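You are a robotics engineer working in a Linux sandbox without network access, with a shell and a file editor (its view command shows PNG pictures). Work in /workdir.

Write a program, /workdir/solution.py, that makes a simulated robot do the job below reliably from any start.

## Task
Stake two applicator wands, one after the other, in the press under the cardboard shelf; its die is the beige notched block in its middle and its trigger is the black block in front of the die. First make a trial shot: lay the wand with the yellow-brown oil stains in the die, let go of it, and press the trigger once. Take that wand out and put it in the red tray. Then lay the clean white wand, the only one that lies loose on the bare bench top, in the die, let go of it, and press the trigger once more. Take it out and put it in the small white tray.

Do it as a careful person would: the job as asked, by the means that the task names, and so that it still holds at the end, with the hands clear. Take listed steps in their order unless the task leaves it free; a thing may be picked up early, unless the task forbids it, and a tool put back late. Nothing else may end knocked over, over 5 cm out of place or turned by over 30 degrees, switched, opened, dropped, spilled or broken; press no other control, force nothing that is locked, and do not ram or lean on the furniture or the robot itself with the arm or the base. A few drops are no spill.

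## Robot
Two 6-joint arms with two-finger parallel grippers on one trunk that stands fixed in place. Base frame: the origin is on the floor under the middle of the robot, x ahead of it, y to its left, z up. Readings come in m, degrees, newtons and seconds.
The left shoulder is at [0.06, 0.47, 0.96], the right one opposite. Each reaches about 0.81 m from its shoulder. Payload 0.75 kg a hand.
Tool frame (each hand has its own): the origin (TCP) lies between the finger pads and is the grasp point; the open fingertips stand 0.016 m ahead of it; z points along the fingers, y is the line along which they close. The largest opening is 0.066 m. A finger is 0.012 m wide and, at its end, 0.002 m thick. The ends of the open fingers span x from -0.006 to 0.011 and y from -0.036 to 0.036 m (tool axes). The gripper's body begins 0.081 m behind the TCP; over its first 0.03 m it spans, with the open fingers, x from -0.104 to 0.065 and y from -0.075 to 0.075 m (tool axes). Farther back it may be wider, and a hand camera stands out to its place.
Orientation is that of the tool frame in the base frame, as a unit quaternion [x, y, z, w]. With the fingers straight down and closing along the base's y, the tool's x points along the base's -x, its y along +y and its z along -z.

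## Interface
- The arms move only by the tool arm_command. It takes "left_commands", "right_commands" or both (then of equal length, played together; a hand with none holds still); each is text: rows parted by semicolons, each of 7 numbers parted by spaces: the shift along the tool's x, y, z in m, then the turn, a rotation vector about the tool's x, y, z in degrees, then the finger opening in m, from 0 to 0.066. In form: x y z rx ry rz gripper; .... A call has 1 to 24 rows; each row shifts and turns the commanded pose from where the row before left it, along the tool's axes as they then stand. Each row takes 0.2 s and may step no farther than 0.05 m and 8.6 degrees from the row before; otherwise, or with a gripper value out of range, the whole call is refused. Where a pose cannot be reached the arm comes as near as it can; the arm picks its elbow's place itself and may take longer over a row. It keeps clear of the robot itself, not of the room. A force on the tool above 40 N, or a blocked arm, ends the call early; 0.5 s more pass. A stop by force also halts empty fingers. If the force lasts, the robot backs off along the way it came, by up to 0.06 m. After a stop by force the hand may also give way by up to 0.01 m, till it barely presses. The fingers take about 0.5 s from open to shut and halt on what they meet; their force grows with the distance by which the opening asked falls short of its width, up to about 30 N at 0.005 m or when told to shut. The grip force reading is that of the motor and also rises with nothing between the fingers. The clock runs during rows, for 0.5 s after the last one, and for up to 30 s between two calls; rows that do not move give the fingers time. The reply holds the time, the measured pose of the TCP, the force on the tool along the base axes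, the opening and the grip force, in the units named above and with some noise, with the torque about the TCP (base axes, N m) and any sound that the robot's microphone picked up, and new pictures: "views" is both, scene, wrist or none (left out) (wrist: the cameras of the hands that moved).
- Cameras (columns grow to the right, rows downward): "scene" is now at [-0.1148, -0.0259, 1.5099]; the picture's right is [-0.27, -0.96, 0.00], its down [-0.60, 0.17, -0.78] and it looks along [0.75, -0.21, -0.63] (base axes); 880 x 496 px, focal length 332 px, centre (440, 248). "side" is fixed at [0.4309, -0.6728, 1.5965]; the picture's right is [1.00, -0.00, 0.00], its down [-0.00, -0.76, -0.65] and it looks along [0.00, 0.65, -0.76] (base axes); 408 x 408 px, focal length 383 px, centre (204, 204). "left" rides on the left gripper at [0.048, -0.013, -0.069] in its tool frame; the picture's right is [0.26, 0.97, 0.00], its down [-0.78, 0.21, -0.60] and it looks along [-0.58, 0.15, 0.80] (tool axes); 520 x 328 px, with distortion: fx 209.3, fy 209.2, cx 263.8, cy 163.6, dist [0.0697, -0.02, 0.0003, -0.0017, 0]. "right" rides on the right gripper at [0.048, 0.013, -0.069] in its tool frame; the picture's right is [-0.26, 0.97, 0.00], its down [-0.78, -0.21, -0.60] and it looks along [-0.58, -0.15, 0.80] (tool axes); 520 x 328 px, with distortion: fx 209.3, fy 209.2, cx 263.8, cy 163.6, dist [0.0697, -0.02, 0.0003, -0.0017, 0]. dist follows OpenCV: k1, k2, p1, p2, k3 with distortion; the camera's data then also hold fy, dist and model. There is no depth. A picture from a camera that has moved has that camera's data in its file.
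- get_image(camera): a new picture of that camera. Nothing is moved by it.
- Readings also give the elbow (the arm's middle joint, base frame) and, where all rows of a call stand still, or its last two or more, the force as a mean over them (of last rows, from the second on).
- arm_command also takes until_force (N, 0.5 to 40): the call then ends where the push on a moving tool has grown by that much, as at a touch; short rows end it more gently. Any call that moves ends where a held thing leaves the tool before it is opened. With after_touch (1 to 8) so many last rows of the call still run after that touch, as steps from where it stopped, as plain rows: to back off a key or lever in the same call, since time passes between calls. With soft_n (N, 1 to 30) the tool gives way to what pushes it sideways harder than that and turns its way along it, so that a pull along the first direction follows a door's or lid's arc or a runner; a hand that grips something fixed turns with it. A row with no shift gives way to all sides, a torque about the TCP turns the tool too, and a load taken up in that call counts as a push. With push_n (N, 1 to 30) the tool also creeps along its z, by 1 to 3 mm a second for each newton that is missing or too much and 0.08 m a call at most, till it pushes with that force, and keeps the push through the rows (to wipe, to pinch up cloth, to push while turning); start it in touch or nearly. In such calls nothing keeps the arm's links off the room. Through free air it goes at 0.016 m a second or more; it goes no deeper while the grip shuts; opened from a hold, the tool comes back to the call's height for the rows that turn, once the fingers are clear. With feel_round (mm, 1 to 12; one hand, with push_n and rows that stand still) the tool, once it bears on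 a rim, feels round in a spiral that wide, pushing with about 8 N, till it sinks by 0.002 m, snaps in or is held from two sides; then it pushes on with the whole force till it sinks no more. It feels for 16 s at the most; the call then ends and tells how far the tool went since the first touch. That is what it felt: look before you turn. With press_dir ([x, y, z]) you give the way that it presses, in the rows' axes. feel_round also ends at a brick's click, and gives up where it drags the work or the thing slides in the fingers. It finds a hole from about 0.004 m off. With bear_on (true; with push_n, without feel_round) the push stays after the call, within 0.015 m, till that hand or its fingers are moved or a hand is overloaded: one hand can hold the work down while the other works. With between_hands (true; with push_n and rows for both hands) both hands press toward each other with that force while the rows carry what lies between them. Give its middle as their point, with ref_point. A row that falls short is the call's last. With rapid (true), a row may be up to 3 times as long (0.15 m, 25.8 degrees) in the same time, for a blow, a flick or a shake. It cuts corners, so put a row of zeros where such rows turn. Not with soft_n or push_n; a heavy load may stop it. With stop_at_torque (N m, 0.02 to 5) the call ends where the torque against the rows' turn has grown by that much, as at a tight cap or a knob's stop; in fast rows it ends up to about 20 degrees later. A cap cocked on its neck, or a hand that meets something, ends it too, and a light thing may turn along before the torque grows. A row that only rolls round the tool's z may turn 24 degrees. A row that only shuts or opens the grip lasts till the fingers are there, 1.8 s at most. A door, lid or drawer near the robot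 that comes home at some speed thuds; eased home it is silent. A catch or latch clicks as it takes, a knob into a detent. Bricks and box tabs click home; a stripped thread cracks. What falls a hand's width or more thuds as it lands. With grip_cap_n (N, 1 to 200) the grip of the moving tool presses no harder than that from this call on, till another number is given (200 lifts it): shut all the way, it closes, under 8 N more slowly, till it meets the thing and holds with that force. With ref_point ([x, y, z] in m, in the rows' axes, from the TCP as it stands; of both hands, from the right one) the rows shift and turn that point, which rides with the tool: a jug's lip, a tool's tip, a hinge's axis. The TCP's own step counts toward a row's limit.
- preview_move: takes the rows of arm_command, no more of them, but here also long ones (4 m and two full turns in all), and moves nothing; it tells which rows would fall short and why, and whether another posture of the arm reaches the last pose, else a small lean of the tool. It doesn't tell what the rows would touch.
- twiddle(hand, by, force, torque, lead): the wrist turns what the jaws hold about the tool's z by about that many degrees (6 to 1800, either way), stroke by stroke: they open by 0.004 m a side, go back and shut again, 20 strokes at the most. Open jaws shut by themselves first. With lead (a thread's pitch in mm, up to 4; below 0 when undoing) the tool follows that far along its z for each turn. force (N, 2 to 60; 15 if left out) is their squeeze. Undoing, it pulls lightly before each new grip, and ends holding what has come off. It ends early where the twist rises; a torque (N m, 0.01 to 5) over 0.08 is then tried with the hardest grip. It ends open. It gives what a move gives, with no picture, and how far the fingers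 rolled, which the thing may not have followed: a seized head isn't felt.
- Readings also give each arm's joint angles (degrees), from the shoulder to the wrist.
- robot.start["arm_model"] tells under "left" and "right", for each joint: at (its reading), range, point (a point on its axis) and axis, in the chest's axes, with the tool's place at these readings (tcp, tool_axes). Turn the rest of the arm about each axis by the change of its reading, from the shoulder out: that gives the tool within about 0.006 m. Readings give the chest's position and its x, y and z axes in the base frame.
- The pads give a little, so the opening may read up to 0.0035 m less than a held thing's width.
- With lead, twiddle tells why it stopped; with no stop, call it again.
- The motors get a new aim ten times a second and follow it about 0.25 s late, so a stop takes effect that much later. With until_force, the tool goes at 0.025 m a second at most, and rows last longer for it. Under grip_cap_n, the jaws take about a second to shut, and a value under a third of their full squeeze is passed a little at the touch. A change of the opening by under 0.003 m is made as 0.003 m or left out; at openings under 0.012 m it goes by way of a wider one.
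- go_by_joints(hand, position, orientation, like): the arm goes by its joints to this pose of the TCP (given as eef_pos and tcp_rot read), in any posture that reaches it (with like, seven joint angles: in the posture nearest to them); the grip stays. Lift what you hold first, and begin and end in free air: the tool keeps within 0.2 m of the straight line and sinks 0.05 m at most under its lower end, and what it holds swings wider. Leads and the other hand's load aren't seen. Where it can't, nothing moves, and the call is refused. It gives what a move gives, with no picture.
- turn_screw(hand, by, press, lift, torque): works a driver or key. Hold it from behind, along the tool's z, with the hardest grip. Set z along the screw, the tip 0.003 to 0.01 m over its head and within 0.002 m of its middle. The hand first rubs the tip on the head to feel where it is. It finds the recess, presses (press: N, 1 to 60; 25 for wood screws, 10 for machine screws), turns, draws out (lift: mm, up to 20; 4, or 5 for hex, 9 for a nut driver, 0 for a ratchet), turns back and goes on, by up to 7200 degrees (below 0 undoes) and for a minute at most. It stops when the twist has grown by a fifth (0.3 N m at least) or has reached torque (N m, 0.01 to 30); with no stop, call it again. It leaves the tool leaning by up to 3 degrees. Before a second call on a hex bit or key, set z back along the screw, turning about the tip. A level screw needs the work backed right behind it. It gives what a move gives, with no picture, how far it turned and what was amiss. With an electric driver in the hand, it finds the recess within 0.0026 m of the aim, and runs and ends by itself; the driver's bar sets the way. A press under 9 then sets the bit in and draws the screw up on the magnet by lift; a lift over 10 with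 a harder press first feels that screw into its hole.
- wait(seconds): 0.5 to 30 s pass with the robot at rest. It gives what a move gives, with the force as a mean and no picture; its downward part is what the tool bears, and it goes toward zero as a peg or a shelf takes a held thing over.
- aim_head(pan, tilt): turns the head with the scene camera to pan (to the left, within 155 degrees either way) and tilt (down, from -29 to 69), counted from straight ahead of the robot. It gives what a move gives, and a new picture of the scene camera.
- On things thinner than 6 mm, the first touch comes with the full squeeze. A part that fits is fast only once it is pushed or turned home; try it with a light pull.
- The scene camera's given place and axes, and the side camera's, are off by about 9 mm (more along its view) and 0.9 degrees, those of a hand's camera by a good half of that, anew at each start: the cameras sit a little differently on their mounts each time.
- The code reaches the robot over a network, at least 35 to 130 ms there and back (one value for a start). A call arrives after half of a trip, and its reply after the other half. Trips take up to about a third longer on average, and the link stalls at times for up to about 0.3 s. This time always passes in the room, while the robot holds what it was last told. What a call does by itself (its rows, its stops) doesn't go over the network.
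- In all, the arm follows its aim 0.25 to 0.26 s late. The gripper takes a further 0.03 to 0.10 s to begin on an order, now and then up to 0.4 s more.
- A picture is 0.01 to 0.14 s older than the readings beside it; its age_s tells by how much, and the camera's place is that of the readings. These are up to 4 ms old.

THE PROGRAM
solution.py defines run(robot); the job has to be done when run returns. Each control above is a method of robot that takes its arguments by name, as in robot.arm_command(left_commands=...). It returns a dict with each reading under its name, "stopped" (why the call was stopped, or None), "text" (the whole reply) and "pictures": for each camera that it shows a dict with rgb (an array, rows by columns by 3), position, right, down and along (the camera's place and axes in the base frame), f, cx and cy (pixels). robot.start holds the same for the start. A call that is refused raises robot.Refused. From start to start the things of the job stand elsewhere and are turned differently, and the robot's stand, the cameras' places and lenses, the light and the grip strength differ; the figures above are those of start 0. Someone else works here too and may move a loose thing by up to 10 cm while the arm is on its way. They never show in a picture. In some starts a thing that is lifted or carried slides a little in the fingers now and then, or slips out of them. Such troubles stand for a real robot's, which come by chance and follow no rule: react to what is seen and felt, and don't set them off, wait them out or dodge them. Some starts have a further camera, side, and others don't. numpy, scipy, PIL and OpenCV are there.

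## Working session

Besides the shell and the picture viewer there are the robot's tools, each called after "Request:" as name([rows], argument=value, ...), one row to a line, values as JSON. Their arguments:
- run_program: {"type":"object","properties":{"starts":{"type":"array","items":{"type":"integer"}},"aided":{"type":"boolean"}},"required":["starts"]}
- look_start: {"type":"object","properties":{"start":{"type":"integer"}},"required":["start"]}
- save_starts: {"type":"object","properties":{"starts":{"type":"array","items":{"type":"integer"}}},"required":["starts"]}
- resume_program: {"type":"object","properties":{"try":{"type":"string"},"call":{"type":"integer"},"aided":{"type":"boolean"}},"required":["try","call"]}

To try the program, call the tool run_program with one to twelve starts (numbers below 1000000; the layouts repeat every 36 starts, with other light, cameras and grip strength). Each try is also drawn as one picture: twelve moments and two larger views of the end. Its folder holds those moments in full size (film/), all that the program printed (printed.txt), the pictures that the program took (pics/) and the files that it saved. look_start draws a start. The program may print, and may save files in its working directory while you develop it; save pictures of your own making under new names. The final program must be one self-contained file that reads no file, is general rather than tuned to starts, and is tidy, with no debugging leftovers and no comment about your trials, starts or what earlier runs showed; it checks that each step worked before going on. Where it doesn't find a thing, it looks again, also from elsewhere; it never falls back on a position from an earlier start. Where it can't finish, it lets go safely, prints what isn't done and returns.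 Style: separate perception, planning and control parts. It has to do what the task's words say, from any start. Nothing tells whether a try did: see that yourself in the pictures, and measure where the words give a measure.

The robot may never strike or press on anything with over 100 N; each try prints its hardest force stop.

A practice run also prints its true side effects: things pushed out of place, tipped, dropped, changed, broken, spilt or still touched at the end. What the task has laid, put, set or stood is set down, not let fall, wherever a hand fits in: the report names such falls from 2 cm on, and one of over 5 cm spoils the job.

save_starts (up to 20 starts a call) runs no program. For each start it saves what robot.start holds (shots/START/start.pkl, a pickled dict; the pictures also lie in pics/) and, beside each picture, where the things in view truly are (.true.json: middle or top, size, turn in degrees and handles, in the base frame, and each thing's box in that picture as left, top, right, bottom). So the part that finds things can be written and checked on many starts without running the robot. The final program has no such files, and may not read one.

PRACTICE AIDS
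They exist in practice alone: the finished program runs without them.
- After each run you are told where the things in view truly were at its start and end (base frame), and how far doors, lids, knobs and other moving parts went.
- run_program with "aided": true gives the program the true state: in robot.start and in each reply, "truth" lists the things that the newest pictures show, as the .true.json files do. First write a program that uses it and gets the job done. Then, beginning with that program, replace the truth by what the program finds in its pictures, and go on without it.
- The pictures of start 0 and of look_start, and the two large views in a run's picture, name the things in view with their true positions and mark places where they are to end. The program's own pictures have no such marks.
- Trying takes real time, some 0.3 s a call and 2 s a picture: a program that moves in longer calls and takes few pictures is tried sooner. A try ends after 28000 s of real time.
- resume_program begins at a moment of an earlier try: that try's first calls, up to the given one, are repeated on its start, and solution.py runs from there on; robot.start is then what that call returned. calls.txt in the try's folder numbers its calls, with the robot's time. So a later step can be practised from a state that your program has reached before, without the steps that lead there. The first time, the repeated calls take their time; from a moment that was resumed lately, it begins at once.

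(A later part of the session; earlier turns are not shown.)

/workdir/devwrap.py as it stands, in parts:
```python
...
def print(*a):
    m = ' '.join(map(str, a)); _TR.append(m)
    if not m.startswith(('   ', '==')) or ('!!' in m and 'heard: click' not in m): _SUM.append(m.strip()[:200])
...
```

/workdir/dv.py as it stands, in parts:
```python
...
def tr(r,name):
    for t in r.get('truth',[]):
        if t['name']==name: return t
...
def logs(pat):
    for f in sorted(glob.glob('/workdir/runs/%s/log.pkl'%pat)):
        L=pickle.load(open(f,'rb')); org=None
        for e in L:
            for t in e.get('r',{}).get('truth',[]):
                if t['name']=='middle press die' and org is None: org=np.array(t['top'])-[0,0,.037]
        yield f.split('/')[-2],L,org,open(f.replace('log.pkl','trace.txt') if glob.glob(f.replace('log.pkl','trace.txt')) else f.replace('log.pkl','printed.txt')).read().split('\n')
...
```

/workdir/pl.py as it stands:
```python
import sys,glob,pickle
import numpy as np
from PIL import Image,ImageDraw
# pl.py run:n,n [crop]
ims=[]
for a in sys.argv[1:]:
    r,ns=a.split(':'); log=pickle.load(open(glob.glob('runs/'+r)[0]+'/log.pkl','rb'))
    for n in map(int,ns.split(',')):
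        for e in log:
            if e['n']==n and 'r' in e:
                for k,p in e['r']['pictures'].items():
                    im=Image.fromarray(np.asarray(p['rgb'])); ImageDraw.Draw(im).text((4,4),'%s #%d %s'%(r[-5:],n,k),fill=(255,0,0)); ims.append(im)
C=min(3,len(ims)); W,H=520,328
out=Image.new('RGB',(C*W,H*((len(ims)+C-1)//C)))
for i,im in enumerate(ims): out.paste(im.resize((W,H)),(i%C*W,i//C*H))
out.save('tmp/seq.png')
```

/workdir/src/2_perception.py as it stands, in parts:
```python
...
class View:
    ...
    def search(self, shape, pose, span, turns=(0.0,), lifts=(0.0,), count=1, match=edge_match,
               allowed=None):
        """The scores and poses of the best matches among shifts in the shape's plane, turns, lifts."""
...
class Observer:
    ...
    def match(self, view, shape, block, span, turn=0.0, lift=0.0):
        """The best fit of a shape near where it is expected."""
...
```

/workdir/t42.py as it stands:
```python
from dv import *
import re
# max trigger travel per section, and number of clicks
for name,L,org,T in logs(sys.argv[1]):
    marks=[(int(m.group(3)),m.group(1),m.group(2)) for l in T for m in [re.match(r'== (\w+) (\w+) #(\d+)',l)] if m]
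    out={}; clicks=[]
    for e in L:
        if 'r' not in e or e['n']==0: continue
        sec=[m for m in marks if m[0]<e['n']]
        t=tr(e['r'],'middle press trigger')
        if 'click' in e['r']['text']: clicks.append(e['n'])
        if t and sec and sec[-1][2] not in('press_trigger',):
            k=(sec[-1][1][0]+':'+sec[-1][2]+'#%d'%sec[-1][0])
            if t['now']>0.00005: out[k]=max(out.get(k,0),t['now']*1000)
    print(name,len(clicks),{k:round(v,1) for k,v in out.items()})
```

```bash
cd /workdir && awk '/== left lay_in_die/{p=1} p' runs/042_start60025/trace.txt | grep -v "press q" | head -90 | cut -c1-170; grep -n -B14 -A3 "setback" runs/042_start60043/trace.txt | grep -v "press q" | cut -c1-170
```

```text
== left lay_in_die #304
   #305 travel(1) ([-35.9   2.8 107.7] y5 p33 r-30) err [1.4 0.4 0.7] rot 0.4 e30
   #306 held q0.84 ([-24.3   0.6 102. ] h0.4 d5.0) true [ -8   3 105] err [ 0.2 -2.3 -4.5] tilt 93 intool [ 4.7  0.4 11.2]
   #307 slide(1) ([-30.    2.9  84.5] y5 p33 r-30) err [ 1.2 -1.4  0.1] rot 0.3 e29
   #308 held q0.90 ([-18.4  -1.2  78.7] h0.2 d5.0) true [-3  1 80] err [ 1.1 -2.2 -2.8] tilt 93 intool [ 4.7  0.5 11.1]
   #309 creep ask [ 0.9  1.5 -8.6] got [ 0.2  2.2 -9.2]
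   #310 creep ask [ 1.5 -0.7 -2.4] got [ 0.8 -1.1 -1.3]
   #311 creep ask [ 0.7  0.3 -1.4] got [ 0.9 -0.  -0.9]
   #311 sink(3) ([-27.    3.   72.3] y4 p34 r-30) err [ 0.2 -0.4  0.5] rot 0.5 e27
   #312 held q0.90 ([-16.4  -0.4  67.4] h0.0 d5.4) true [-1  2 68] err [ 1.  -2.4 -2.2] tilt 94 intool [ 4.8  0.6 11. ]
   #313 creep ask [ 1.4  0.8 -7.8] got [ 0.1  0.2 -8. ]
   #314 creep ask [ 1.9  0.6 -2.5] got [ 1.8  0.1 -2.1]
   #314 sink(2) ([-24.5   3.   62.3] y4 p34 r-30) err [-0.2 -0.5  0.6] rot 0.8 e26
   #315 held q0.90 ([-14.2  -0.3  57.5] h0.3 d5.2) true [ 1  2 58] err [ 1.3 -2.2 -2. ] tilt 94 intool [ 4.8  0.6 10.9]
   #315 sink(0) ([-24.5   3.   62.2] y4 p34 r-30) err [ 0.1 -0.7  0.8] rot 0.7 e26
== left release #315
   #320 lift_off(2) got [0.6 0.4 2.3] e25
   #321 slide(1) ([-25.5  25.7 113.6] y4 p33 r-29) err [ 0.9 -1.3  3.8] rot 0.5 e38
   #323 lying q0.84 ([-15.5  -5.7  46. ] h1.9 d-0.0) true [ 0 -3 48] err [ 1.  -2.1 -2. ] tilt 84 intool [-36.7  -6.9  68.1]
   #323 lying q0.90 ([-14.7  -6.   45.4] h5.6 d-5.6) true [ 0 -3 48] err [ 1.6 -1.4 -1. ] tilt 84 intool [-36.5  -6.8  69.2]
== left take_from_die #323
   #324 travel(1) ([-67.9   9.5 105.5] y-0 p39 r-14) err [0.5 0.2 0.6] rot 0.3 e27
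   #325 lying q0.93 ([-15.5  -4.6  45.8] h6.9 d-7.6) true [ 0 -3 48] err [ 0.8  0.3 -0.1] tilt 84 intool [ 1.8 -0.5 80.7]
   #326 travel(1) ([-69.   40.7  84.8] y-6 p45 r-46) err [ 0.5 -1.1  2.3] rot 0.3 e72
   #327 lying q0.80 ([-14.2  -6.1  45.6] h5.9 d-6.5) true [ 0 -3 48] err [ 2.1 -1.4 -0.6] tilt 84 intool [ 0.8 -3.  82.3]
   #327 lying q0.79 ([-13.5  -6.7  47.3] h6.5 d-7.2) true [ 0 -3 48] err [ 2.7 -1.8  1.4] tilt 84 intool [ 0.9 -3.  82.2]
   #329 slide(1) ([-22.5  10.4  81. ] y-3 p43 r-29) err [-0.4 -0.8  1. ] rot 0.3 e38
   #330 lying q0.85 ([-15.   -4.6  47.1] h6.6 d-7.1) true [ 0 -3 48] err [1.2 0.3 1.1] tilt 84 intool [-19.2  -4.8  32.4]
   #331 creep ask [-1.8 -2.2 -9.8] got [  0.   -1.2 -10. ]
   #332 creep ask [-1.9 -2.9 -3.2] got [-2.7 -2.4 -1.9]
   #333 creep ask [ 0.8 -0.8 -1.8] got [-0.2 -0.9 -5.1]
   #333 sink(3) ([-24.4   5.2  67.8] y-2 p43 r-29) err [-1.  -0.1 -3.3] rot 1.7 e34
   #334 lying q0.84 ([-15.1  -4.7  47.1] h6.7 d-7.2) true [ 0 -3 48] err [1.2 0.3 1.2] tilt 84 intool [-5.7 -0.3 22. ]
   #335 creep ask [ 0.7 -4.3 -5.5] got [ 0.2 -5.  -5.3]
   #336 creep ask [ 0.5 -0.2 -1.9] got [-0.7 -0.2 -2.3]
   #336 sink(2) ([-24.7  -0.5  57.9] y-2 p43 r-29) err [-1.2 -0.  -0.4] rot 1.4 e32
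   #338 lying q0.80 ([-15.   -4.6  47.2] h6.8 d-7.2) true [ 0 -3 48] err [1.2 0.3 1.3] tilt 84 intool [-0.2 -3.8 16.6]
   #339 !! None heard: click
   setback the fingers missed the cap
== left get_clear #339
   #342 lift_off(3) got [ 0.6 -0.9  4.3] e30
   #343 slide(1) ([-23.6  21.6 108.4] y-2 p42 r-28) err [ 1.9 -0.4  4.3] rot 0.6 e43
== left over_die #344
   #345 travel(1) ([-22.8  30.5  98.8] y-0 p35 r-30) err [ 2.1 -1.2  4.4] rot 0.4 e43
   #346 lying q0.33 ([-12.6  -8.4  46.1] h-2.5 d-0.1) true [ 4 -8 50] err [-0.1 -1.1 -3.9] tilt 81 intool [-31.8   4.6  60.7]
   #346 lying q0.83 ([ -8.7 -18.   45.4] h28.8 d-9.7) true [ 4 -8 50] err [ 1.5 -2.2 -1.9] tilt 81 intool [-31.8  12.5  67.4]
== left take_from_die #346
   setback the left hand has no way to get at the wand
== left get_clear #346
   #349 lift_off(3) got [ 0.1 -0.   6.6] e44
   #350 slide(1) ([-21.5  55.9 147.5] y0 p35 r-30) err [ 1.2 -0.7  2.5] rot 0.3 e50
== left over_die #351
   #352 travel(1) ([-22.8  30.5  98.8] y-0 p35 r-30) err [0.5 1.  1.5] rot 0.4 e44
   #353 lying q0.33 ([-12.4   0.8  46. ] h-0.8 d0.0) true [ 4 -8 50] err [ 0.1  8.6 -4. ] tilt 81 intool [-27.8  -0.8  56.9]
   #353 lying q0.87 ([ -8.5 -18.3  45. ] h29.8 d-10.7) true [ 4 -8 50] err [ 1.6 -2.2 -1.9] tilt 81 intool [-30.6  15.3  67.6]
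== left take_from_die #353
   setback the left hand has no way to get at the wand
== left get_clear #353
   #354 lift_off(1) got [ 0.  -3.4  5. ] e43
   #355 slide(1) ([-22.3  56.8 145.8] y0 p35 r-30) err [ 2.3 -0.3  2.7] rot 0.4 e51
== left over_die #356
   #357 travel(1) ([-22.8  30.5  98.8] y-0 p35 r-30) err [0.4 0.9 1.3] rot 0.4 e44
   #358 lying q0.37 ([-12.6 -10.   46.1] h-5.1 d-0.1) true [ 4 -8 50] err [-0.2 -3.5 -3.9] tilt 81 intool [-30.8   9.1  60.9]
   #358 lying q0.84 ([ -8.4 -18.3  44.9] h29.8 d-10.7) true [ 4 -8 50] err [ 1.6 -2.2 -2. ] tilt 81 intool [-30.3  15.7  67.5]
== left take_from_die #358
   setback the left hand has no way to get at the wand
== left get_clear #358
   #359 lift_off(1) got [ 1.2 -1.5  5.1] e43
   #360 slide(1) ([-22.2  57.3 145.2] y0 p35 r-30) err [ 2.  -2.6  3.7] rot 0.4 e50
== left over_die #361
   #362 travel(1) ([-22.8  30.5  98.8] y-0 p35 r-30) err [ 0.5 -0.7  1.5] rot 0.4 e43
   #363 lying q0.32 ([-12.4   0.3  46. ] h-0.7 d0.0) true [ 4 -8 50] err [ 0.1  8.2 -4. ] tilt 81 intool [-27.1  -1.7  56.5]
   #363 lying q0.82 ([ -8.5 -18.2  45.1] h29.3 d-10.1) true [ 4 -8 50] err [ 1.7 -2.3 -2. ] tilt 81 intool [-29.7  14.   66.9]
== left take_from_die #363
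   setback the left hand has no way to get at the wand
== left get_clear #363
   #365 lift_off(2) got [ 0.  -2.3  5.4] e43
   #366 slide(1) ([-22.7  55.3 145.6] y0 p35 r-30) err [-0.5  0.4  2.6] rot 0.3 e51
== left over_die #367
   #368 travel(1) ([-22.8  30.5  98.8] y-0 p35 r-30) err [-1.   1.1  1. ] rot 0.5 e44
   #369 lying q0.35 ([-12.6  -4.7  46. ] h-0.4 d-0.0) true [ 4 -8 50] err [-0.1  3.2 -4. ] tilt 81 intool [-28.1   4.9  59.1]
   #369 lying q0.84 ([ -8.6 -18.   45.2] h29.2 d-10.1) true [ 4 -8 50] err [ 1.6 -2.1 -1.9] tilt 81 intool [-29.1  16.1  67.4]
== left take_from_die #369
   setback the left hand has no way to get at the wand
== left get_clear #369
   #370 lift_off(1) got [ 0.9 -3.3  7.7] e44
   #371 slide(1) ([-23.6  57.  144.8] y0 p35 r-30) err [ 0.4 -0.9  3.2] rot 0.4 e51
== left over_die #372
   #373 travel(1) ([-22.8  30.5  98.8] y-0 p35 r-30) err [-0.5 -0.7 -0. ] rot 0.2 e43
   #374 lying q0.33 ([-12.5   0.7  46. ] h-0.7 d0.0) true [ 4 -8 50] err [ 0.   8.5 -4. ] tilt 81 intool [-25.8  -1.2  55.6]
402-   #350 lying q0.78 ([-14.4  -1.4  45.9] h0.3 d0.1) true [ 1 -1 46] err [ 1.1 -0.3 -0.1] tilt 90 intool [-16.8  -1.8  37.6]
403-   #351 creep ask [ -1.  -6. -10.] got [-0.9 -7.  -9.8]
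404-   #352 creep ask [-0.1 -0.9 -3.5] got [-0.4 -0.4 -2.6]
405-   #353 creep ask [ 0.3 -0.9 -1.7] got [-0.9 -2.2 -1.9]
406-   #353 sink(3) ([-22.9   8.9  67.8] y-0 p35 r-30) err [-1.2 -1.2 -0.2] rot 0.5 e35
408-   #354 lying q0.78 ([-14.4  -1.4  45.9] h0.2 d0.2) true [ 1 -1 46] err [ 1.1 -0.3 -0.1] tilt 90 intool [-5.5 -2.9 24.7]
409-   #355 creep ask [ 0.9 -3.  -7.3] got [ 1.3 -1.5 -7.6]
410-   #356 creep ask [-0.4 -3.  -2.2] got [ 1.  -2.7 -2.1]
411-   #356 sink(2) ([-22.9   3.2  57.8] y-0 p35 r-30) err [1.5 0.3 0.2] rot 0.4 e32
413-   #358 lying q0.79 ([-14.4  -1.4  45.9] h0.2 d0.2) true [ 1 -1 46] err [ 1.1 -0.3 -0.2] tilt 90 intool [-1.5 -2.3 15.7]
414-   #359 fingers -> 15.5 force 9.3
415:   setback the fingers missed the cap
416-== left get_clear #359
417-   #362 lift_off(2) got [-0.3  0.5  2.3] e32
418-   #363 slide(1) ([-21.2  29.1 104.6] y0 p35 r-30) err [-0.1 -0.7  1.9] rot 0.1 e43
--
558-   #476 lying q0.74 ([-15.7  -2.   45.9] h0.7 d0.1) true [ 0 -1 46] err [ 0.8 -0.8 -0.1] tilt 90 intool [-16.2  -2.5  37.7]
559-   #477 creep ask [ -0.3  -5.3 -10.1] got [-0.3 -5.4 -9.8]
560-   #478 creep ask [-0.  -1.8 -3.6] got [-0.  -2.6 -4. ]
561-   #478 sink(2) ([-24.2   8.3  67.8] y0 p35 r-30) err [-0.  -0.3  0.3] rot 0.3 e36
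563-   #479 lying q0.75 ([-15.7  -2.   45.9] h0.6 d0.2) true [ 0 -1 46] err [ 0.8 -0.8 -0.2] tilt 90 intool [-6.8 -2.5 24.9]
564-   #480 creep ask [ 0.  -3.8 -7.7] got [ 0.3 -1.9 -7.9]
565-   #481 creep ask [-0.3 -3.5 -2.4] got [ 0.1 -4.  -2.2]
566-   #481 sink(2) ([-24.2   2.5  57.8] y0 p35 r-30) err [ 0.4 -0.4  0.4] rot 0.2 e33
568-   #483 lying q0.79 ([-15.7  -2.   45.9] h0.6 d0.3) true [ 0 -1 46] err [ 0.8 -0.9 -0.2] tilt 90 intool [-1.2 -3.6 15.9]
569-   #484 fingers -> 15.9 force 9.3
570-   #487 lift_off(3) got [1.6 1.3 2.6] e33
571-   #488 !! stopped in row 4 (left hand): the held thing left the tool; the commanded pose is now the measured one stopped in row 4 (left hand): the held thing left th
572:   setback the wand slipped out of the fingers
573-== left get_clear #488
574-== left over_die #489
575-   #490 travel(1) ([-22.8  30.5  98.8] y-0 p35 r-30) err [0.  0.3 4.1] rot 0.6 e46
```

```bash
cd /workdir && cat > t78.py <<'E'
from dv import *
import re
for pat in sys.argv[1:]:
  for name,L,org,T in logs(pat):
    E={e['n']:e for e in L if 'r' in e}
    sec=None; out=[]
    for i,l in enumerate(T):
        if l.startswith('=='): sec=l
        m=re.match(r'\s+#(\d+) fingers -> ([\d.]+)',l)
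        if m and 'take_from_die' in sec:
            n=int(m.group(1)); s=sec.split()[1]
            ly=[x for x in T[i-4:i] if 'intool' in x]; sk=[x for x in T[i-7:i] if 'sink' in x]
            if not ly or not sk: continue
            it=np.array(re.search(r'intool \[(.*?)\]',ly[-1]).group(1).split(),float); ez=float(re.search(r'err \[(.*?)\]',sk[-1]).group(1).split()[2]); r=re.search(r' r(-?\d+)\)',sk[-1]).group(1)
            trig=[tr(E[k]['r'],'middle press trigger') for k in range(n-4,n+2)]; trig=[0 if t is None else t['now']*1000 for t in trig]
            dz=(E[n]['r'][s+'_eef_pos'][2]-E[n-2]['r'][s+'_eef_pos'][2])*1000
            if abs(int(r))>=int(os.environ.get('R',20)): out.append('r%s ez%+.1f y%.1f z%.1f dz%+.1f gap%s trig%.1f/%.1f'%(r,ez,it[1],it[2],dz,m.group(2),max(trig[:4]),max(trig[4:])))
    if out: print(name,*out,sep='\n   ')
E
sed -i '2s/.*/import re,os/' t78.py; python t78.py "02[5-9]*" "03*" "041*" "042*"
```

```text
025_start20011
   r-30 ez-0.3 y-2.1 z14.5 dz-0.8 gap17.6 trig-0.0/0.3
025_start47
   r-30 ez+0.0 y-1.3 z15.8 dz-0.3 gap17.4 trig-0.0/-0.0
025_start49
   r-30 ez+0.5 y-2.3 z15.7 dz-0.6 gap16.9 trig-0.0/-0.0
026_start30037
   r-30 ez+0.4 y-2.1 z15.4 dz-0.8 gap17.1 trig-0.0/0.3
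031_start42007
   r-29 ez-0.8 y-1.6 z14.5 dz-0.2 gap17.0 trig-0.0/0.7
   r-30 ez+0.9 y-1.6 z15.7 dz+1.2 gap15.6 trig-0.0/0.7
   r-30 ez+1.0 y-1.9 z16.0 dz-0.7 gap17.0 trig-0.0/0.1
031_start42023
   r-30 ez+0.7 y-1.5 z15.9 dz-0.2 gap16.9 trig-0.0/-0.0
031_start42025
   r-30 ez-0.6 y-2.6 z14.2 dz+0.2 gap17.4 trig-0.0/-0.0
041_start60043
   r-30 ez-0.1 y-2.3 z15.1 dz-2.3 gap17.4 trig-0.0/2.1
   r-30 ez-0.3 y-2.3 z15.0 dz-0.3 gap17.0 trig-0.0/0.2
   r-30 ez+0.2 y-2.7 z14.9 dz-0.3 gap17.4 trig-0.0/-0.0
   r-30 ez+0.2 y-1.7 z16.3 dz-1.2 gap17.0 trig-0.0/0.2
   r-30 ez+0.6 y-2.8 z15.2 dz-0.2 gap17.0 trig-0.0/0.2
   r-30 ez+0.4 y-1.7 z15.3 dz-0.1 gap17.0 trig-0.0/-0.0
   r-30 ez+0.2 y-1.8 z15.0 dz+0.1 gap17.0 trig-0.0/0.2
   r-30 ez+0.7 y-3.1 z15.4 dz-1.4 gap17.0 trig-0.0/-0.0
   r-30 ez+1.0 y-2.9 z16.3 dz-0.2 gap17.0 trig-0.0/0.0
042_start60023
   r-30 ez+0.2 y-1.9 z15.5 dz+0.4 gap16.8 trig-0.0/-0.0
   r-30 ez+0.6 y-4.1 z15.4 dz-1.9 gap16.8 trig-0.0/0.0
   r-30 ez-1.1 y-3.0 z15.2 dz-0.2 gap17.1 trig-0.0/0.1
   r-30 ez+0.5 y-3.4 z17.0 dz-0.2 gap15.9 trig-0.0/-0.0
   r-30 ez+0.0 y-2.5 z15.3 dz+0.4 gap17.1 trig-0.0/0.1
   r-30 ez-0.2 y-2.4 z15.2 dz+0.8 gap17.1 trig-0.0/-0.0
   r-30 ez+0.4 y-1.9 z15.6 dz+0.7 gap16.8 trig-0.0/-0.0
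   r-30 ez+0.0 y-1.9 z15.7 dz+0.8 gap16.8 trig-0.0/-0.0
   r-30 ez-0.3 y-1.4 z15.6 dz+0.8 gap17.1 trig-0.0/-0.0
042_start60043
   r-30 ez-0.7 y-1.0 z15.5 dz+0.2 gap17.0 trig-0.0/0.2
   r-30 ez+0.2 y-2.3 z15.7 dz+1.1 gap15.5 trig-0.0/0.7
   r-30 ez-0.1 y-2.5 z15.9 dz-0.9 gap17.0 trig-0.0/0.4
   r-30 ez+0.7 y-0.8 z16.2 dz+1.2 gap16.6 trig-0.0/0.0
   r-30 ez-0.9 y-1.1 z15.1 dz+0.9 gap17.4 trig0.3/-0.0
   r-30 ez+0.4 y-3.6 z15.9 dz+1.0 gap15.9 trig-0.0/0.1
   r-30 ez+0.5 y-4.0 z16.5 dz+0.5 gap17.4 trig-0.0/-0.0
   r-30 ez+0.0 y-2.8 z15.6 dz+0.6 gap16.6 trig-0.0/0.0
   r-30 ez+0.4 y-1.6 z14.9 dz-2.7 gap17.4 trig-0.0/-0.0
   r-30 ez+0.6 y-2.4 z15.5 dz-0.2 gap17.0 trig-0.0/0.0
   r-30 ez+0.7 y-2.1 z15.8 dz+1.2 gap16.6 trig-0.0/-0.0
```

```bash
cd /workdir && python t70.py "042*" | sed 's/  */ /g' | cut -c1-150; python t42.py "042*"
```

```text
60020 r 106 e50 lead [ 0.02 -0.68 0.61 -0.23 -0.34 0.08] dj [ 0.04 0.08 -0.13 -0.19 0.08 0.36] dp [0.3 0.2 0.1] 0.9 | [ 0.01 -0.07 -0.05]
60020 r 142 e51 lead [-0.01 -0.69 0.88 -0.35 -0.58 0.25] dj [ 0.08 0.04 -0.17 -0.36 -0.1 0.17] dp [0.7 1.2 1.1] -0.0 | [ 0. -0.01 -0.04]
60020 r 181 e52 lead [-0.02 -0.69 0.54 -0.15 -0.4 -0.01] dj [-0.11 0.07 -0.27 0.25 0.2 -0.13] dp [ 0.9 -0.4 0.4] -0.0 | [ 0. -0.02 -0. ]
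60020 r 218 e53 lead [ 0.01 -0.61 0.36 -0.18 -0.13 0.18] dj [-0. 0.08 -0.22 0.16 0.27 -0.09] dp [ 0. -0.1 0. ] -0.0 | [-0.01 -0.08 0.15]
60020 l 347 e35 lead [ 0. -0.9 1.13 0.33 -0.98 -0.3 ] dj [ 0.02 -0.13 0.13 -0.23 -0.11 0.24] dp [-0.3 -0.2 0.5] 0.3 | [ 0.01 0.03 -0.3 ]
60020 l 390 e37 lead [-0.01 -0.68 0.13 0.27 -0.54 -0.26] dj [-0.02 0.07 -0.14 -0.03 0.07 0.03] dp [ 0. -0.3 0. ] -0.0 | [ 0.07 -0.15 -0.2 ]
60020 l 429 e38 lead [ 0.01 -0.74 0.3 0.51 -0.6 -0.31] dj [-0.01 -0.07 0.12 0.14 -0.18 -0.14] dp [ 0.1 -0.2 0.4] -0.0 | [-0.01 -0.02 -0.19]
60020 l 471 e36 lead [-0.02 -0.72 0.43 0.31 -0.5 -0.33] dj [ 0.02 0.03 -0.27 -0.13 0.08 -0.21] dp [ 0.5 -0.6 1.2] -0.0 | [-0.05 0.03 -0.01]
60020 l 512 e36 lead [ 0.03 -0.76 0.35 0.28 -0.3 -0.2 ] dj [ 0.02 -0.03 0.51 0.29 -0.4 -0.47] dp [-0.3 0.9 -2.3] -0.0 | [-0. -0.07 -0.34]
60020 l 552 e37 lead [ 0.01 -0.79 0.6 0.61 -0.84 -0.35] dj [-0.02 0.01 -0.03 0.15 0. -0.1 ] dp [ 0.2 -0.1 0.3] -0.0 | [ 0.08 -0.01 -0.02]
60020 l 594 e37 lead [-0.01 -0.81 0.36 0.2 -0.46 -0.22] dj [-0.01 -0.09 0.18 0.2 -0.18 -0.31] dp [0.1 0. 0.3] -0.0 | [ 0.01 0.12 -0.34]
60020 l 636 e37 lead [ 0.01 -0.69 0.27 0.2 -0.42 -0.07] dj [-0.04 -0.03 0.28 0.64 -0.41 -0.68] dp [ 0.5 0. -0.3] 0.6 | [ 0.03 -0.06 -0.52]
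60020 l 672 e36 lead [ 0.01 -0.61 0.48 0.56 -0.54 -0.24] dj [ 0. 0.02 -0.02 0.13 -0.11 -0.22] dp [ 0.4 -0.2 0.2] -0.0 | [-0.05 0.04 -0.04]
60023 r 102 e67 lead [ 0.03 -0.65 0.05 -0.22 -0.06 0.27] dj [ 0.08 -0.04 0.03 -0.18 0.03 0.2 ] dp [-0.3 0.4 0.4] -0.0 | [ 0.03 0.01 -0.09]
60023 r 137 e66 lead [-0.02 -0.7 0.13 -0.18 -0.26 0.13] dj [ 0.01 0.04 -0.14 -0.12 0.16 0.38] dp [0.5 0. 0.5] -0.0 | [-0.03 -0.08 0.09]
60023 r 174 e67 lead [-0.03 -0.71 0.1 0.01 -0.21 -0.04] dj [-0.01 -0.04 0.04 0.03 -0.08 0.11] dp [0. 0.1 0.2] -0.0 | [ 0.03 -0. -0.04]
60023 r 207 e66 lead [ 0.02 -0.74 0.25 -0.45 -0.35 0.3 ] dj [ 0.06 -0.07 0.11 -0.58 -0.06 0.5 ] dp [0.4 0.1 0.9] -0.0 | [-0. -0.03 -0.06]
60023 l 326 e30 lead [ 0. -0.73 0.23 -0.05 -0.42 0.09] dj [ 0.03 -0.06 0.06 -0.09 -0.04 0.2 ] dp [0.1 0.1 0.3] -0.0 | [ 0.04 -0.14 -0.09]
60023 l 362 e31 lead [ 0. -0.74 0.48 0.05 -0.48 -0.15] dj [-0.04 -0. 0.38 0.45 -0.33 -0.61] dp [-0.5 0.3 -1.8] 0.0 | [ 0.01 -0.15 -0.14]
60023 l 398 e31 lead [ 0.01 -0.73 0.34 -0.17 -0.36 0.19] dj [ 0.03 -0.05 0.1 -0.25 -0.06 0.3 ] dp [-0.2 0.1 -0.2] 0.1 | [ 0.03 -0.42 0.47]
60023 l 431 e31 lead [ 0.02 -0.61 0.3 -0.02 -0.44 -0.06] dj [ 0.08 -0.01 0.11 -0.25 -0.27 0.04] dp [ 0.3 0. -0.3] -0.0 | [-0.02 -0.08 0.04]
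60023 l 467 e31 lead [ 0. -0.78 0.24 -0.15 -0.23 0.09] dj [ 0.08 -0.02 -0.04 -0.37 0.02 0.46] dp [0.3 0.2 0.2] 0.1 | [ 0. -0.39 0.3 ]
60023 l 501 e31 lead [ 0. -0.65 -0.01 -0.22 -0.06 0.07] dj [-0.01 -0.03 -0.05 -0.05 0.08 0.06] dp [ 0. -0.1 0.6] -0.0 | [ 0. -0.02 -0.19]
60023 l 539 e31 lead [-0.01 -0.7 0.18 0.02 -0.36 -0.07] dj [ 0. -0.01 -0.01 0.18 -0.15 -0.16] dp [ 0.4 -0.3 0.6] -0.0 | [-0. -0.45 0.24]
60023 l 572 e31 lead [-0.03 -0.76 0.39 -0.05 -0.47 -0.09] dj [-0.01 -0.03 0.02 0.21 -0.12 -0.68] dp [ 0.3 -0.2 0.6] -0.0 | [-0.02 -0.17 0.26]
60023 l 610 e34 lead [ 0.01 -0.71 0.16 -0.17 -0.3 -0.02] dj [ 0. -0.13 0.23 0.06 -0.31 -0.25] dp [-0.1 -0.3 0.6] -0.0 | [-0. -0.44 -0.08]
60025 r 106 e65 lead [-0. -0.77 0.29 -0.42 -0.28 0.22] dj [-0.02 -0. -0.15 -0.05 0.08 -0.04] dp [0.7 0.2 0.9] -0.0 | [ 0.01 -0.03 -0. ]
60025 r 143 e65 lead [ 0.01 -0.69 0.1 0.15 -0.2 -0.21] dj [-0.04 -0.03 -0.04 0.59 -0.11 -0.9 ] dp [-0.6 0.7 -0.2] -0.0 | [ 0.04 -0.01 -0.03]
60025 r 178 e64 lead [ 0.02 -0.71 0.12 -0.42 0.01 0.48] dj [-0.01 0. -0.11 -0.03 0.32 0.02] dp [ 0.2 -0.7 0.5] -0.0 | [ 0.03 0.04 -0.12]
60025 r 213 e64 lead [-0.02 -0.76 0.12 -0.22 -0.08 0.2 ] dj [-0. -0.03 -0.02 -0.08 0.2 0.22] dp [ 0.1 -0.6 0.4] 0.0 | [-0.01 -0.08 0.11]
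60043 r 98 e68 lead [ 0.01 -0.72 0.1 0.2 -0.2 -0.26] dj [-0.03 0. -0.1 0.3 -0.04 -0.27] dp [0.1 0.4 0.2] -0.0 | [-0.04 -0.05 -0.01]
60043 r 135 e67 lead [ 0.02 -0.79 0.5 -0.29 -0.34 0.24] dj [ 0.04 0.01 0. -0. -0.05 0.19] dp [-0.3 0.5 -0.1] -0.0 | [-0.08 -0.06 0.01]
60043 r 170 e67 lead [ 0.06 -0.74 0.2 -0.27 -0.16 0.51] dj [-0.13 -0.04 0.13 -0.01 -0.28 0.23] dp [ 0.6 -0.5 -0.2] 0.1 | [ 0.07 -0.13 -0.09]
60043 r 203 e67 lead [-0.03 -0.77 0.12 0.25 -0.3 -0.31] dj [-0.11 -0.04 -0.06 0.75 -0.2 -0.85] dp [-0.2 0.5 -0.1] -0.0 | [ 0.13 -0.21 -0. ]
60043 l 327 e32 lead [-0.02 -0.66 0.1 0.4 -0.35 -0.2 ] dj [ 0.07 0.05 -0.11 0.13 0.11 0.01] dp [1. 0.7 0.1] 0.2 | [ 0.1 -0.39 0.39]
60043 l 359 e32 lead [ 0. -0.61 0.26 0.49 -0.56 -0.3 ] dj [ 0.04 0.01 0.04 0.52 -0.43 -0.41] dp [ 1.4 -0.2 0.8] 0.7 | [ 0.03 0.04 -0.14]
60043 l 378 e31 lead [ 0.01 -0.7 0.28 -0.04 -0.49 0.08] dj [ 0.02 0.02 0.01 -0.55 0.02 0.64] dp [-0.7 -0.2 -0.7] 0.4 | [ 0.01 -0.34 0.4 ]
60043 l 411 e33 lead [ 0.02 -0.66 0.06 0.19 -0.53 -0.05] dj [ 0.06 -0.01 -0.07 -0.08 -0.23 0.19] dp [ 0.8 -0.5 1.1] 0.0 | [-0.03 -0.09 -0.04]
60043 l 449 e31 lead [ 0.03 -0.61 -0.09 -0.1 -0.25 0.09] dj [-0.02 -0.02 -0.08 0.38 0.18 -0.48] dp [0.5 0.4 0.7] -0.0 | [ 0.05 -0.06 -0.5 ]
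60043 l 484 e33 lead [-0.04 -0.66 0.31 0.64 -0.39 -0.53] dj [-0. 0.15 -0.46 -0.04 0.42 0.01] dp [ 0.5 -0.1 0.6] -0.0 | [-0.02 -0.01 0.08]
60043 l 503 e30 lead [ 0.03 -0.74 0.65 0.22 -0.61 -0.12] dj [ 0.06 0.07 0.01 0.38 -0.02 -0.45] dp [ 1.1 1. -0.7] -0.0 | [ 0.13 -0.58 1.29]
60043 l 537 e33 lead [ 0.03 -0.67 0.13 -0.18 -0.1 0.17] dj [-0.03 -0.07 0.23 0.57 -0.31 -0.63] dp [0.3 0. 0.2] 0.0 | [ 0.08 -0.11 -0.72]
60043 l 574 e32 lead [-0.03 -0.66 -0.18 0.05 0.3 -0.06] dj [ 0.02 0.05 0.43 -0.07 -0.41 0.08] dp [-0.7 0.5 -2.9] -0.0 | [ 0.02 -0.59 0.03]
60043 l 612 e32 lead [-0.02 -0.73 0.09 0.06 0.02 0.11] dj [-0.04 -0.03 0.05 0.24 0.12 0.07] dp [-0.2 0.3 -0.1] 0.0 | [ 0.02 -0.91 0.96]
60043 l 645 e33 lead [-0.03 -0.74 0.23 0.07 -0.2 0.04] dj [-0.01 -0.13 0.16 0.32 -0.26 -0.16] dp [ 0.4 -0.2 1.1] -0.0 | [-0.02 -0.28 -0.06]
042_start60020 0 {'r:take_from_die#93': 0.9, 'l:take_from_die#334': 0.3, 'l:take_from_die#625': 0.6}
042_start60023 0 {'l:take_from_die#386': 0.1, 'l:take_from_die#456': 0.1}
042_start60025 1 {}
042_start60043 0 {'r:take_from_die#158': 0.1, 'l:take_from_die#315': 0.2, 'l:take_from_die#347': 0.7, 'l:take_from_die#366': 0.4, 'l:take_from_die#436': 0.3, 'l:take_from_die#473': 0.1}
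```

```bash
cd /workdir && awk '/== left take_loose/{n++} n==2' runs/042_start60025/trace.txt | head -36 | cut -c1-170;  python pl.py 042_start60025:299,303,315,323,338,346
```

```text
== left take_loose #283
   #286 travel(3) ([-29.8 344.4  60.2] y15 p40 r16) err [-0.2 -1.6  2.9] rot 0.6 e88
   #287 lying q0.90 ([-22.9 362.8   9.6] h15.1 d4.7) true [-12 368   8] err [ 5.  -0.9  0.3] tilt 96 intool [-26.5  -2.1  51. ]
   #288 travel(1) ([-37.4 372.8  60.2] y15 p40 r-16) err [ 0.2 -2.5  0.6] rot 0.7 e110
   #289 lying q0.90 ([-21.4 362.6  10.8] h14.4 d4.8) true [-12 368   8] err [ 6.6 -1.3  1.5] tilt 96 intool [-20.4  -1.8  48.3]
   #289 lying q0.90 ([-23.2 362.7  10.3] h14.0 d6.3) true [-12 368   8] err [ 4.7 -1.3  0.5] tilt 96 intool [-20.3  -1.8  48.2]
   #291 slide(1) ([-31.  360.8  42.5] y14 p34 r-0) err [-0.9 -2.9  1.4] rot 0.7 e97
   #292 lying q0.85 ([-22.9 362.6  10.3] h14.2 d6.3) true [-12 368   8] err [ 5.  -1.4  0.5] tilt 96 intool [-12.3  -3.7  34.9]
   #293 creep ask [  0.3   3.3 -11.8] got [  0.9   3.7 -11.2]
   #294 creep ask [-0.6 -0.4 -4.3] got [-1.2  0.9 -4. ]
   #295 creep ask [ 0.5 -1.3 -1.5] got [ 1.4 -1.1 -1. ]
   #295 sink(3) ([-30.7 360.6  29.5] y14 p34 r-0) err [0.9 0.2 0.5] rot 0.2 e97
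   #296 lying q0.79 ([-23.3 362.6  10.3] h14.3 d6.2) true [-12 368   8] err [ 4.6 -1.4  0.5] tilt 96 intool [-4.9  0.1 19.8]
   #297 creep ask [-1.1 -0.3 -7.3] got [-0.8 -0.3 -5.7]
   #298 creep ask [-0.2 -0.  -3.5] got [-1.3  0.9 -6.2]
   #298 sink(2) ([-31.2 360.6  19.5] y14 p34 r-0) err [-1.1  0.9 -2. ] rot 0.5 e97
   #300 lying q0.74 ([-23.6 362.7  10.3] h14.4 d6.2) true [-12 368   8] err [ 4.3 -1.3  0.5] tilt 96 intool [ 4.7  1.  11.3]
   #301 fingers -> 17.6 force 9.5
   #302 lift_off(1) got [ 0.8 -0.5  2.3] e97
   #303 slide(1) ([-33.  359.6  62.6] y14 p33 r-0) err [-0.2 -1.7  0.9] rot 0.6 e97
   #304 held q0.87 ([-23.4 360.1  56.6] h13.0 d7.1) true [-12 365  54] err [ 4.5 -1.2  0.6] tilt 95 intool [ 4.8  0.3 11.3]
== left lay_in_die #304
   #305 travel(1) ([-35.9   2.8 107.7] y5 p33 r-30) err [1.4 0.4 0.7] rot 0.4 e30
   #306 held q0.84 ([-24.3   0.6 102. ] h0.4 d5.0) true [ -8   3 105] err [ 0.2 -2.3 -4.5] tilt 93 intool [ 4.7  0.4 11.2]
   #306 press q0.69 tool ([-33.7   3.3 109.3] y5 p33 r-30)
   #307 slide(1) ([-30.    2.9  84.5] y5 p33 r-30) err [ 1.2 -1.4  0.1] rot 0.3 e29
   #308 held q0.90 ([-18.4  -1.2  78.7] h0.2 d5.0) true [-3  1 80] err [ 1.1 -2.2 -2.8] tilt 93 intool [ 4.7  0.5 11.1]
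   #308 press q0.68 tool ([-28.7   1.5  84.2] y4 p34 r-30)
   #309 creep ask [ 0.9  1.5 -8.6] got [ 0.2  2.2 -9.2]
   #310 creep ask [ 1.5 -0.7 -2.4] got [ 0.8 -1.1 -1.3]
   #311 creep ask [ 0.7  0.3 -1.4] got [ 0.9 -0.  -0.9]
   #311 sink(3) ([-27.    3.   72.3] y4 p34 r-30) err [ 0.2 -0.4  0.5] rot 0.5 e27
   #312 held q0.90 ([-16.4  -0.4  67.4] h0.0 d5.4) true [-1  2 68] err [ 1.  -2.4 -2.2] tilt 94 intool [ 4.8  0.6 11. ]
   #312 press q0.65 tool ([-26.6   2.2  73. ] y4 p33 r-29)
   #313 creep ask [ 1.4  0.8 -7.8] got [ 0.1  0.2 -8. ]
   #314 creep ask [ 1.9  0.6 -2.5] got [ 1.8  0.1 -2.1]
```

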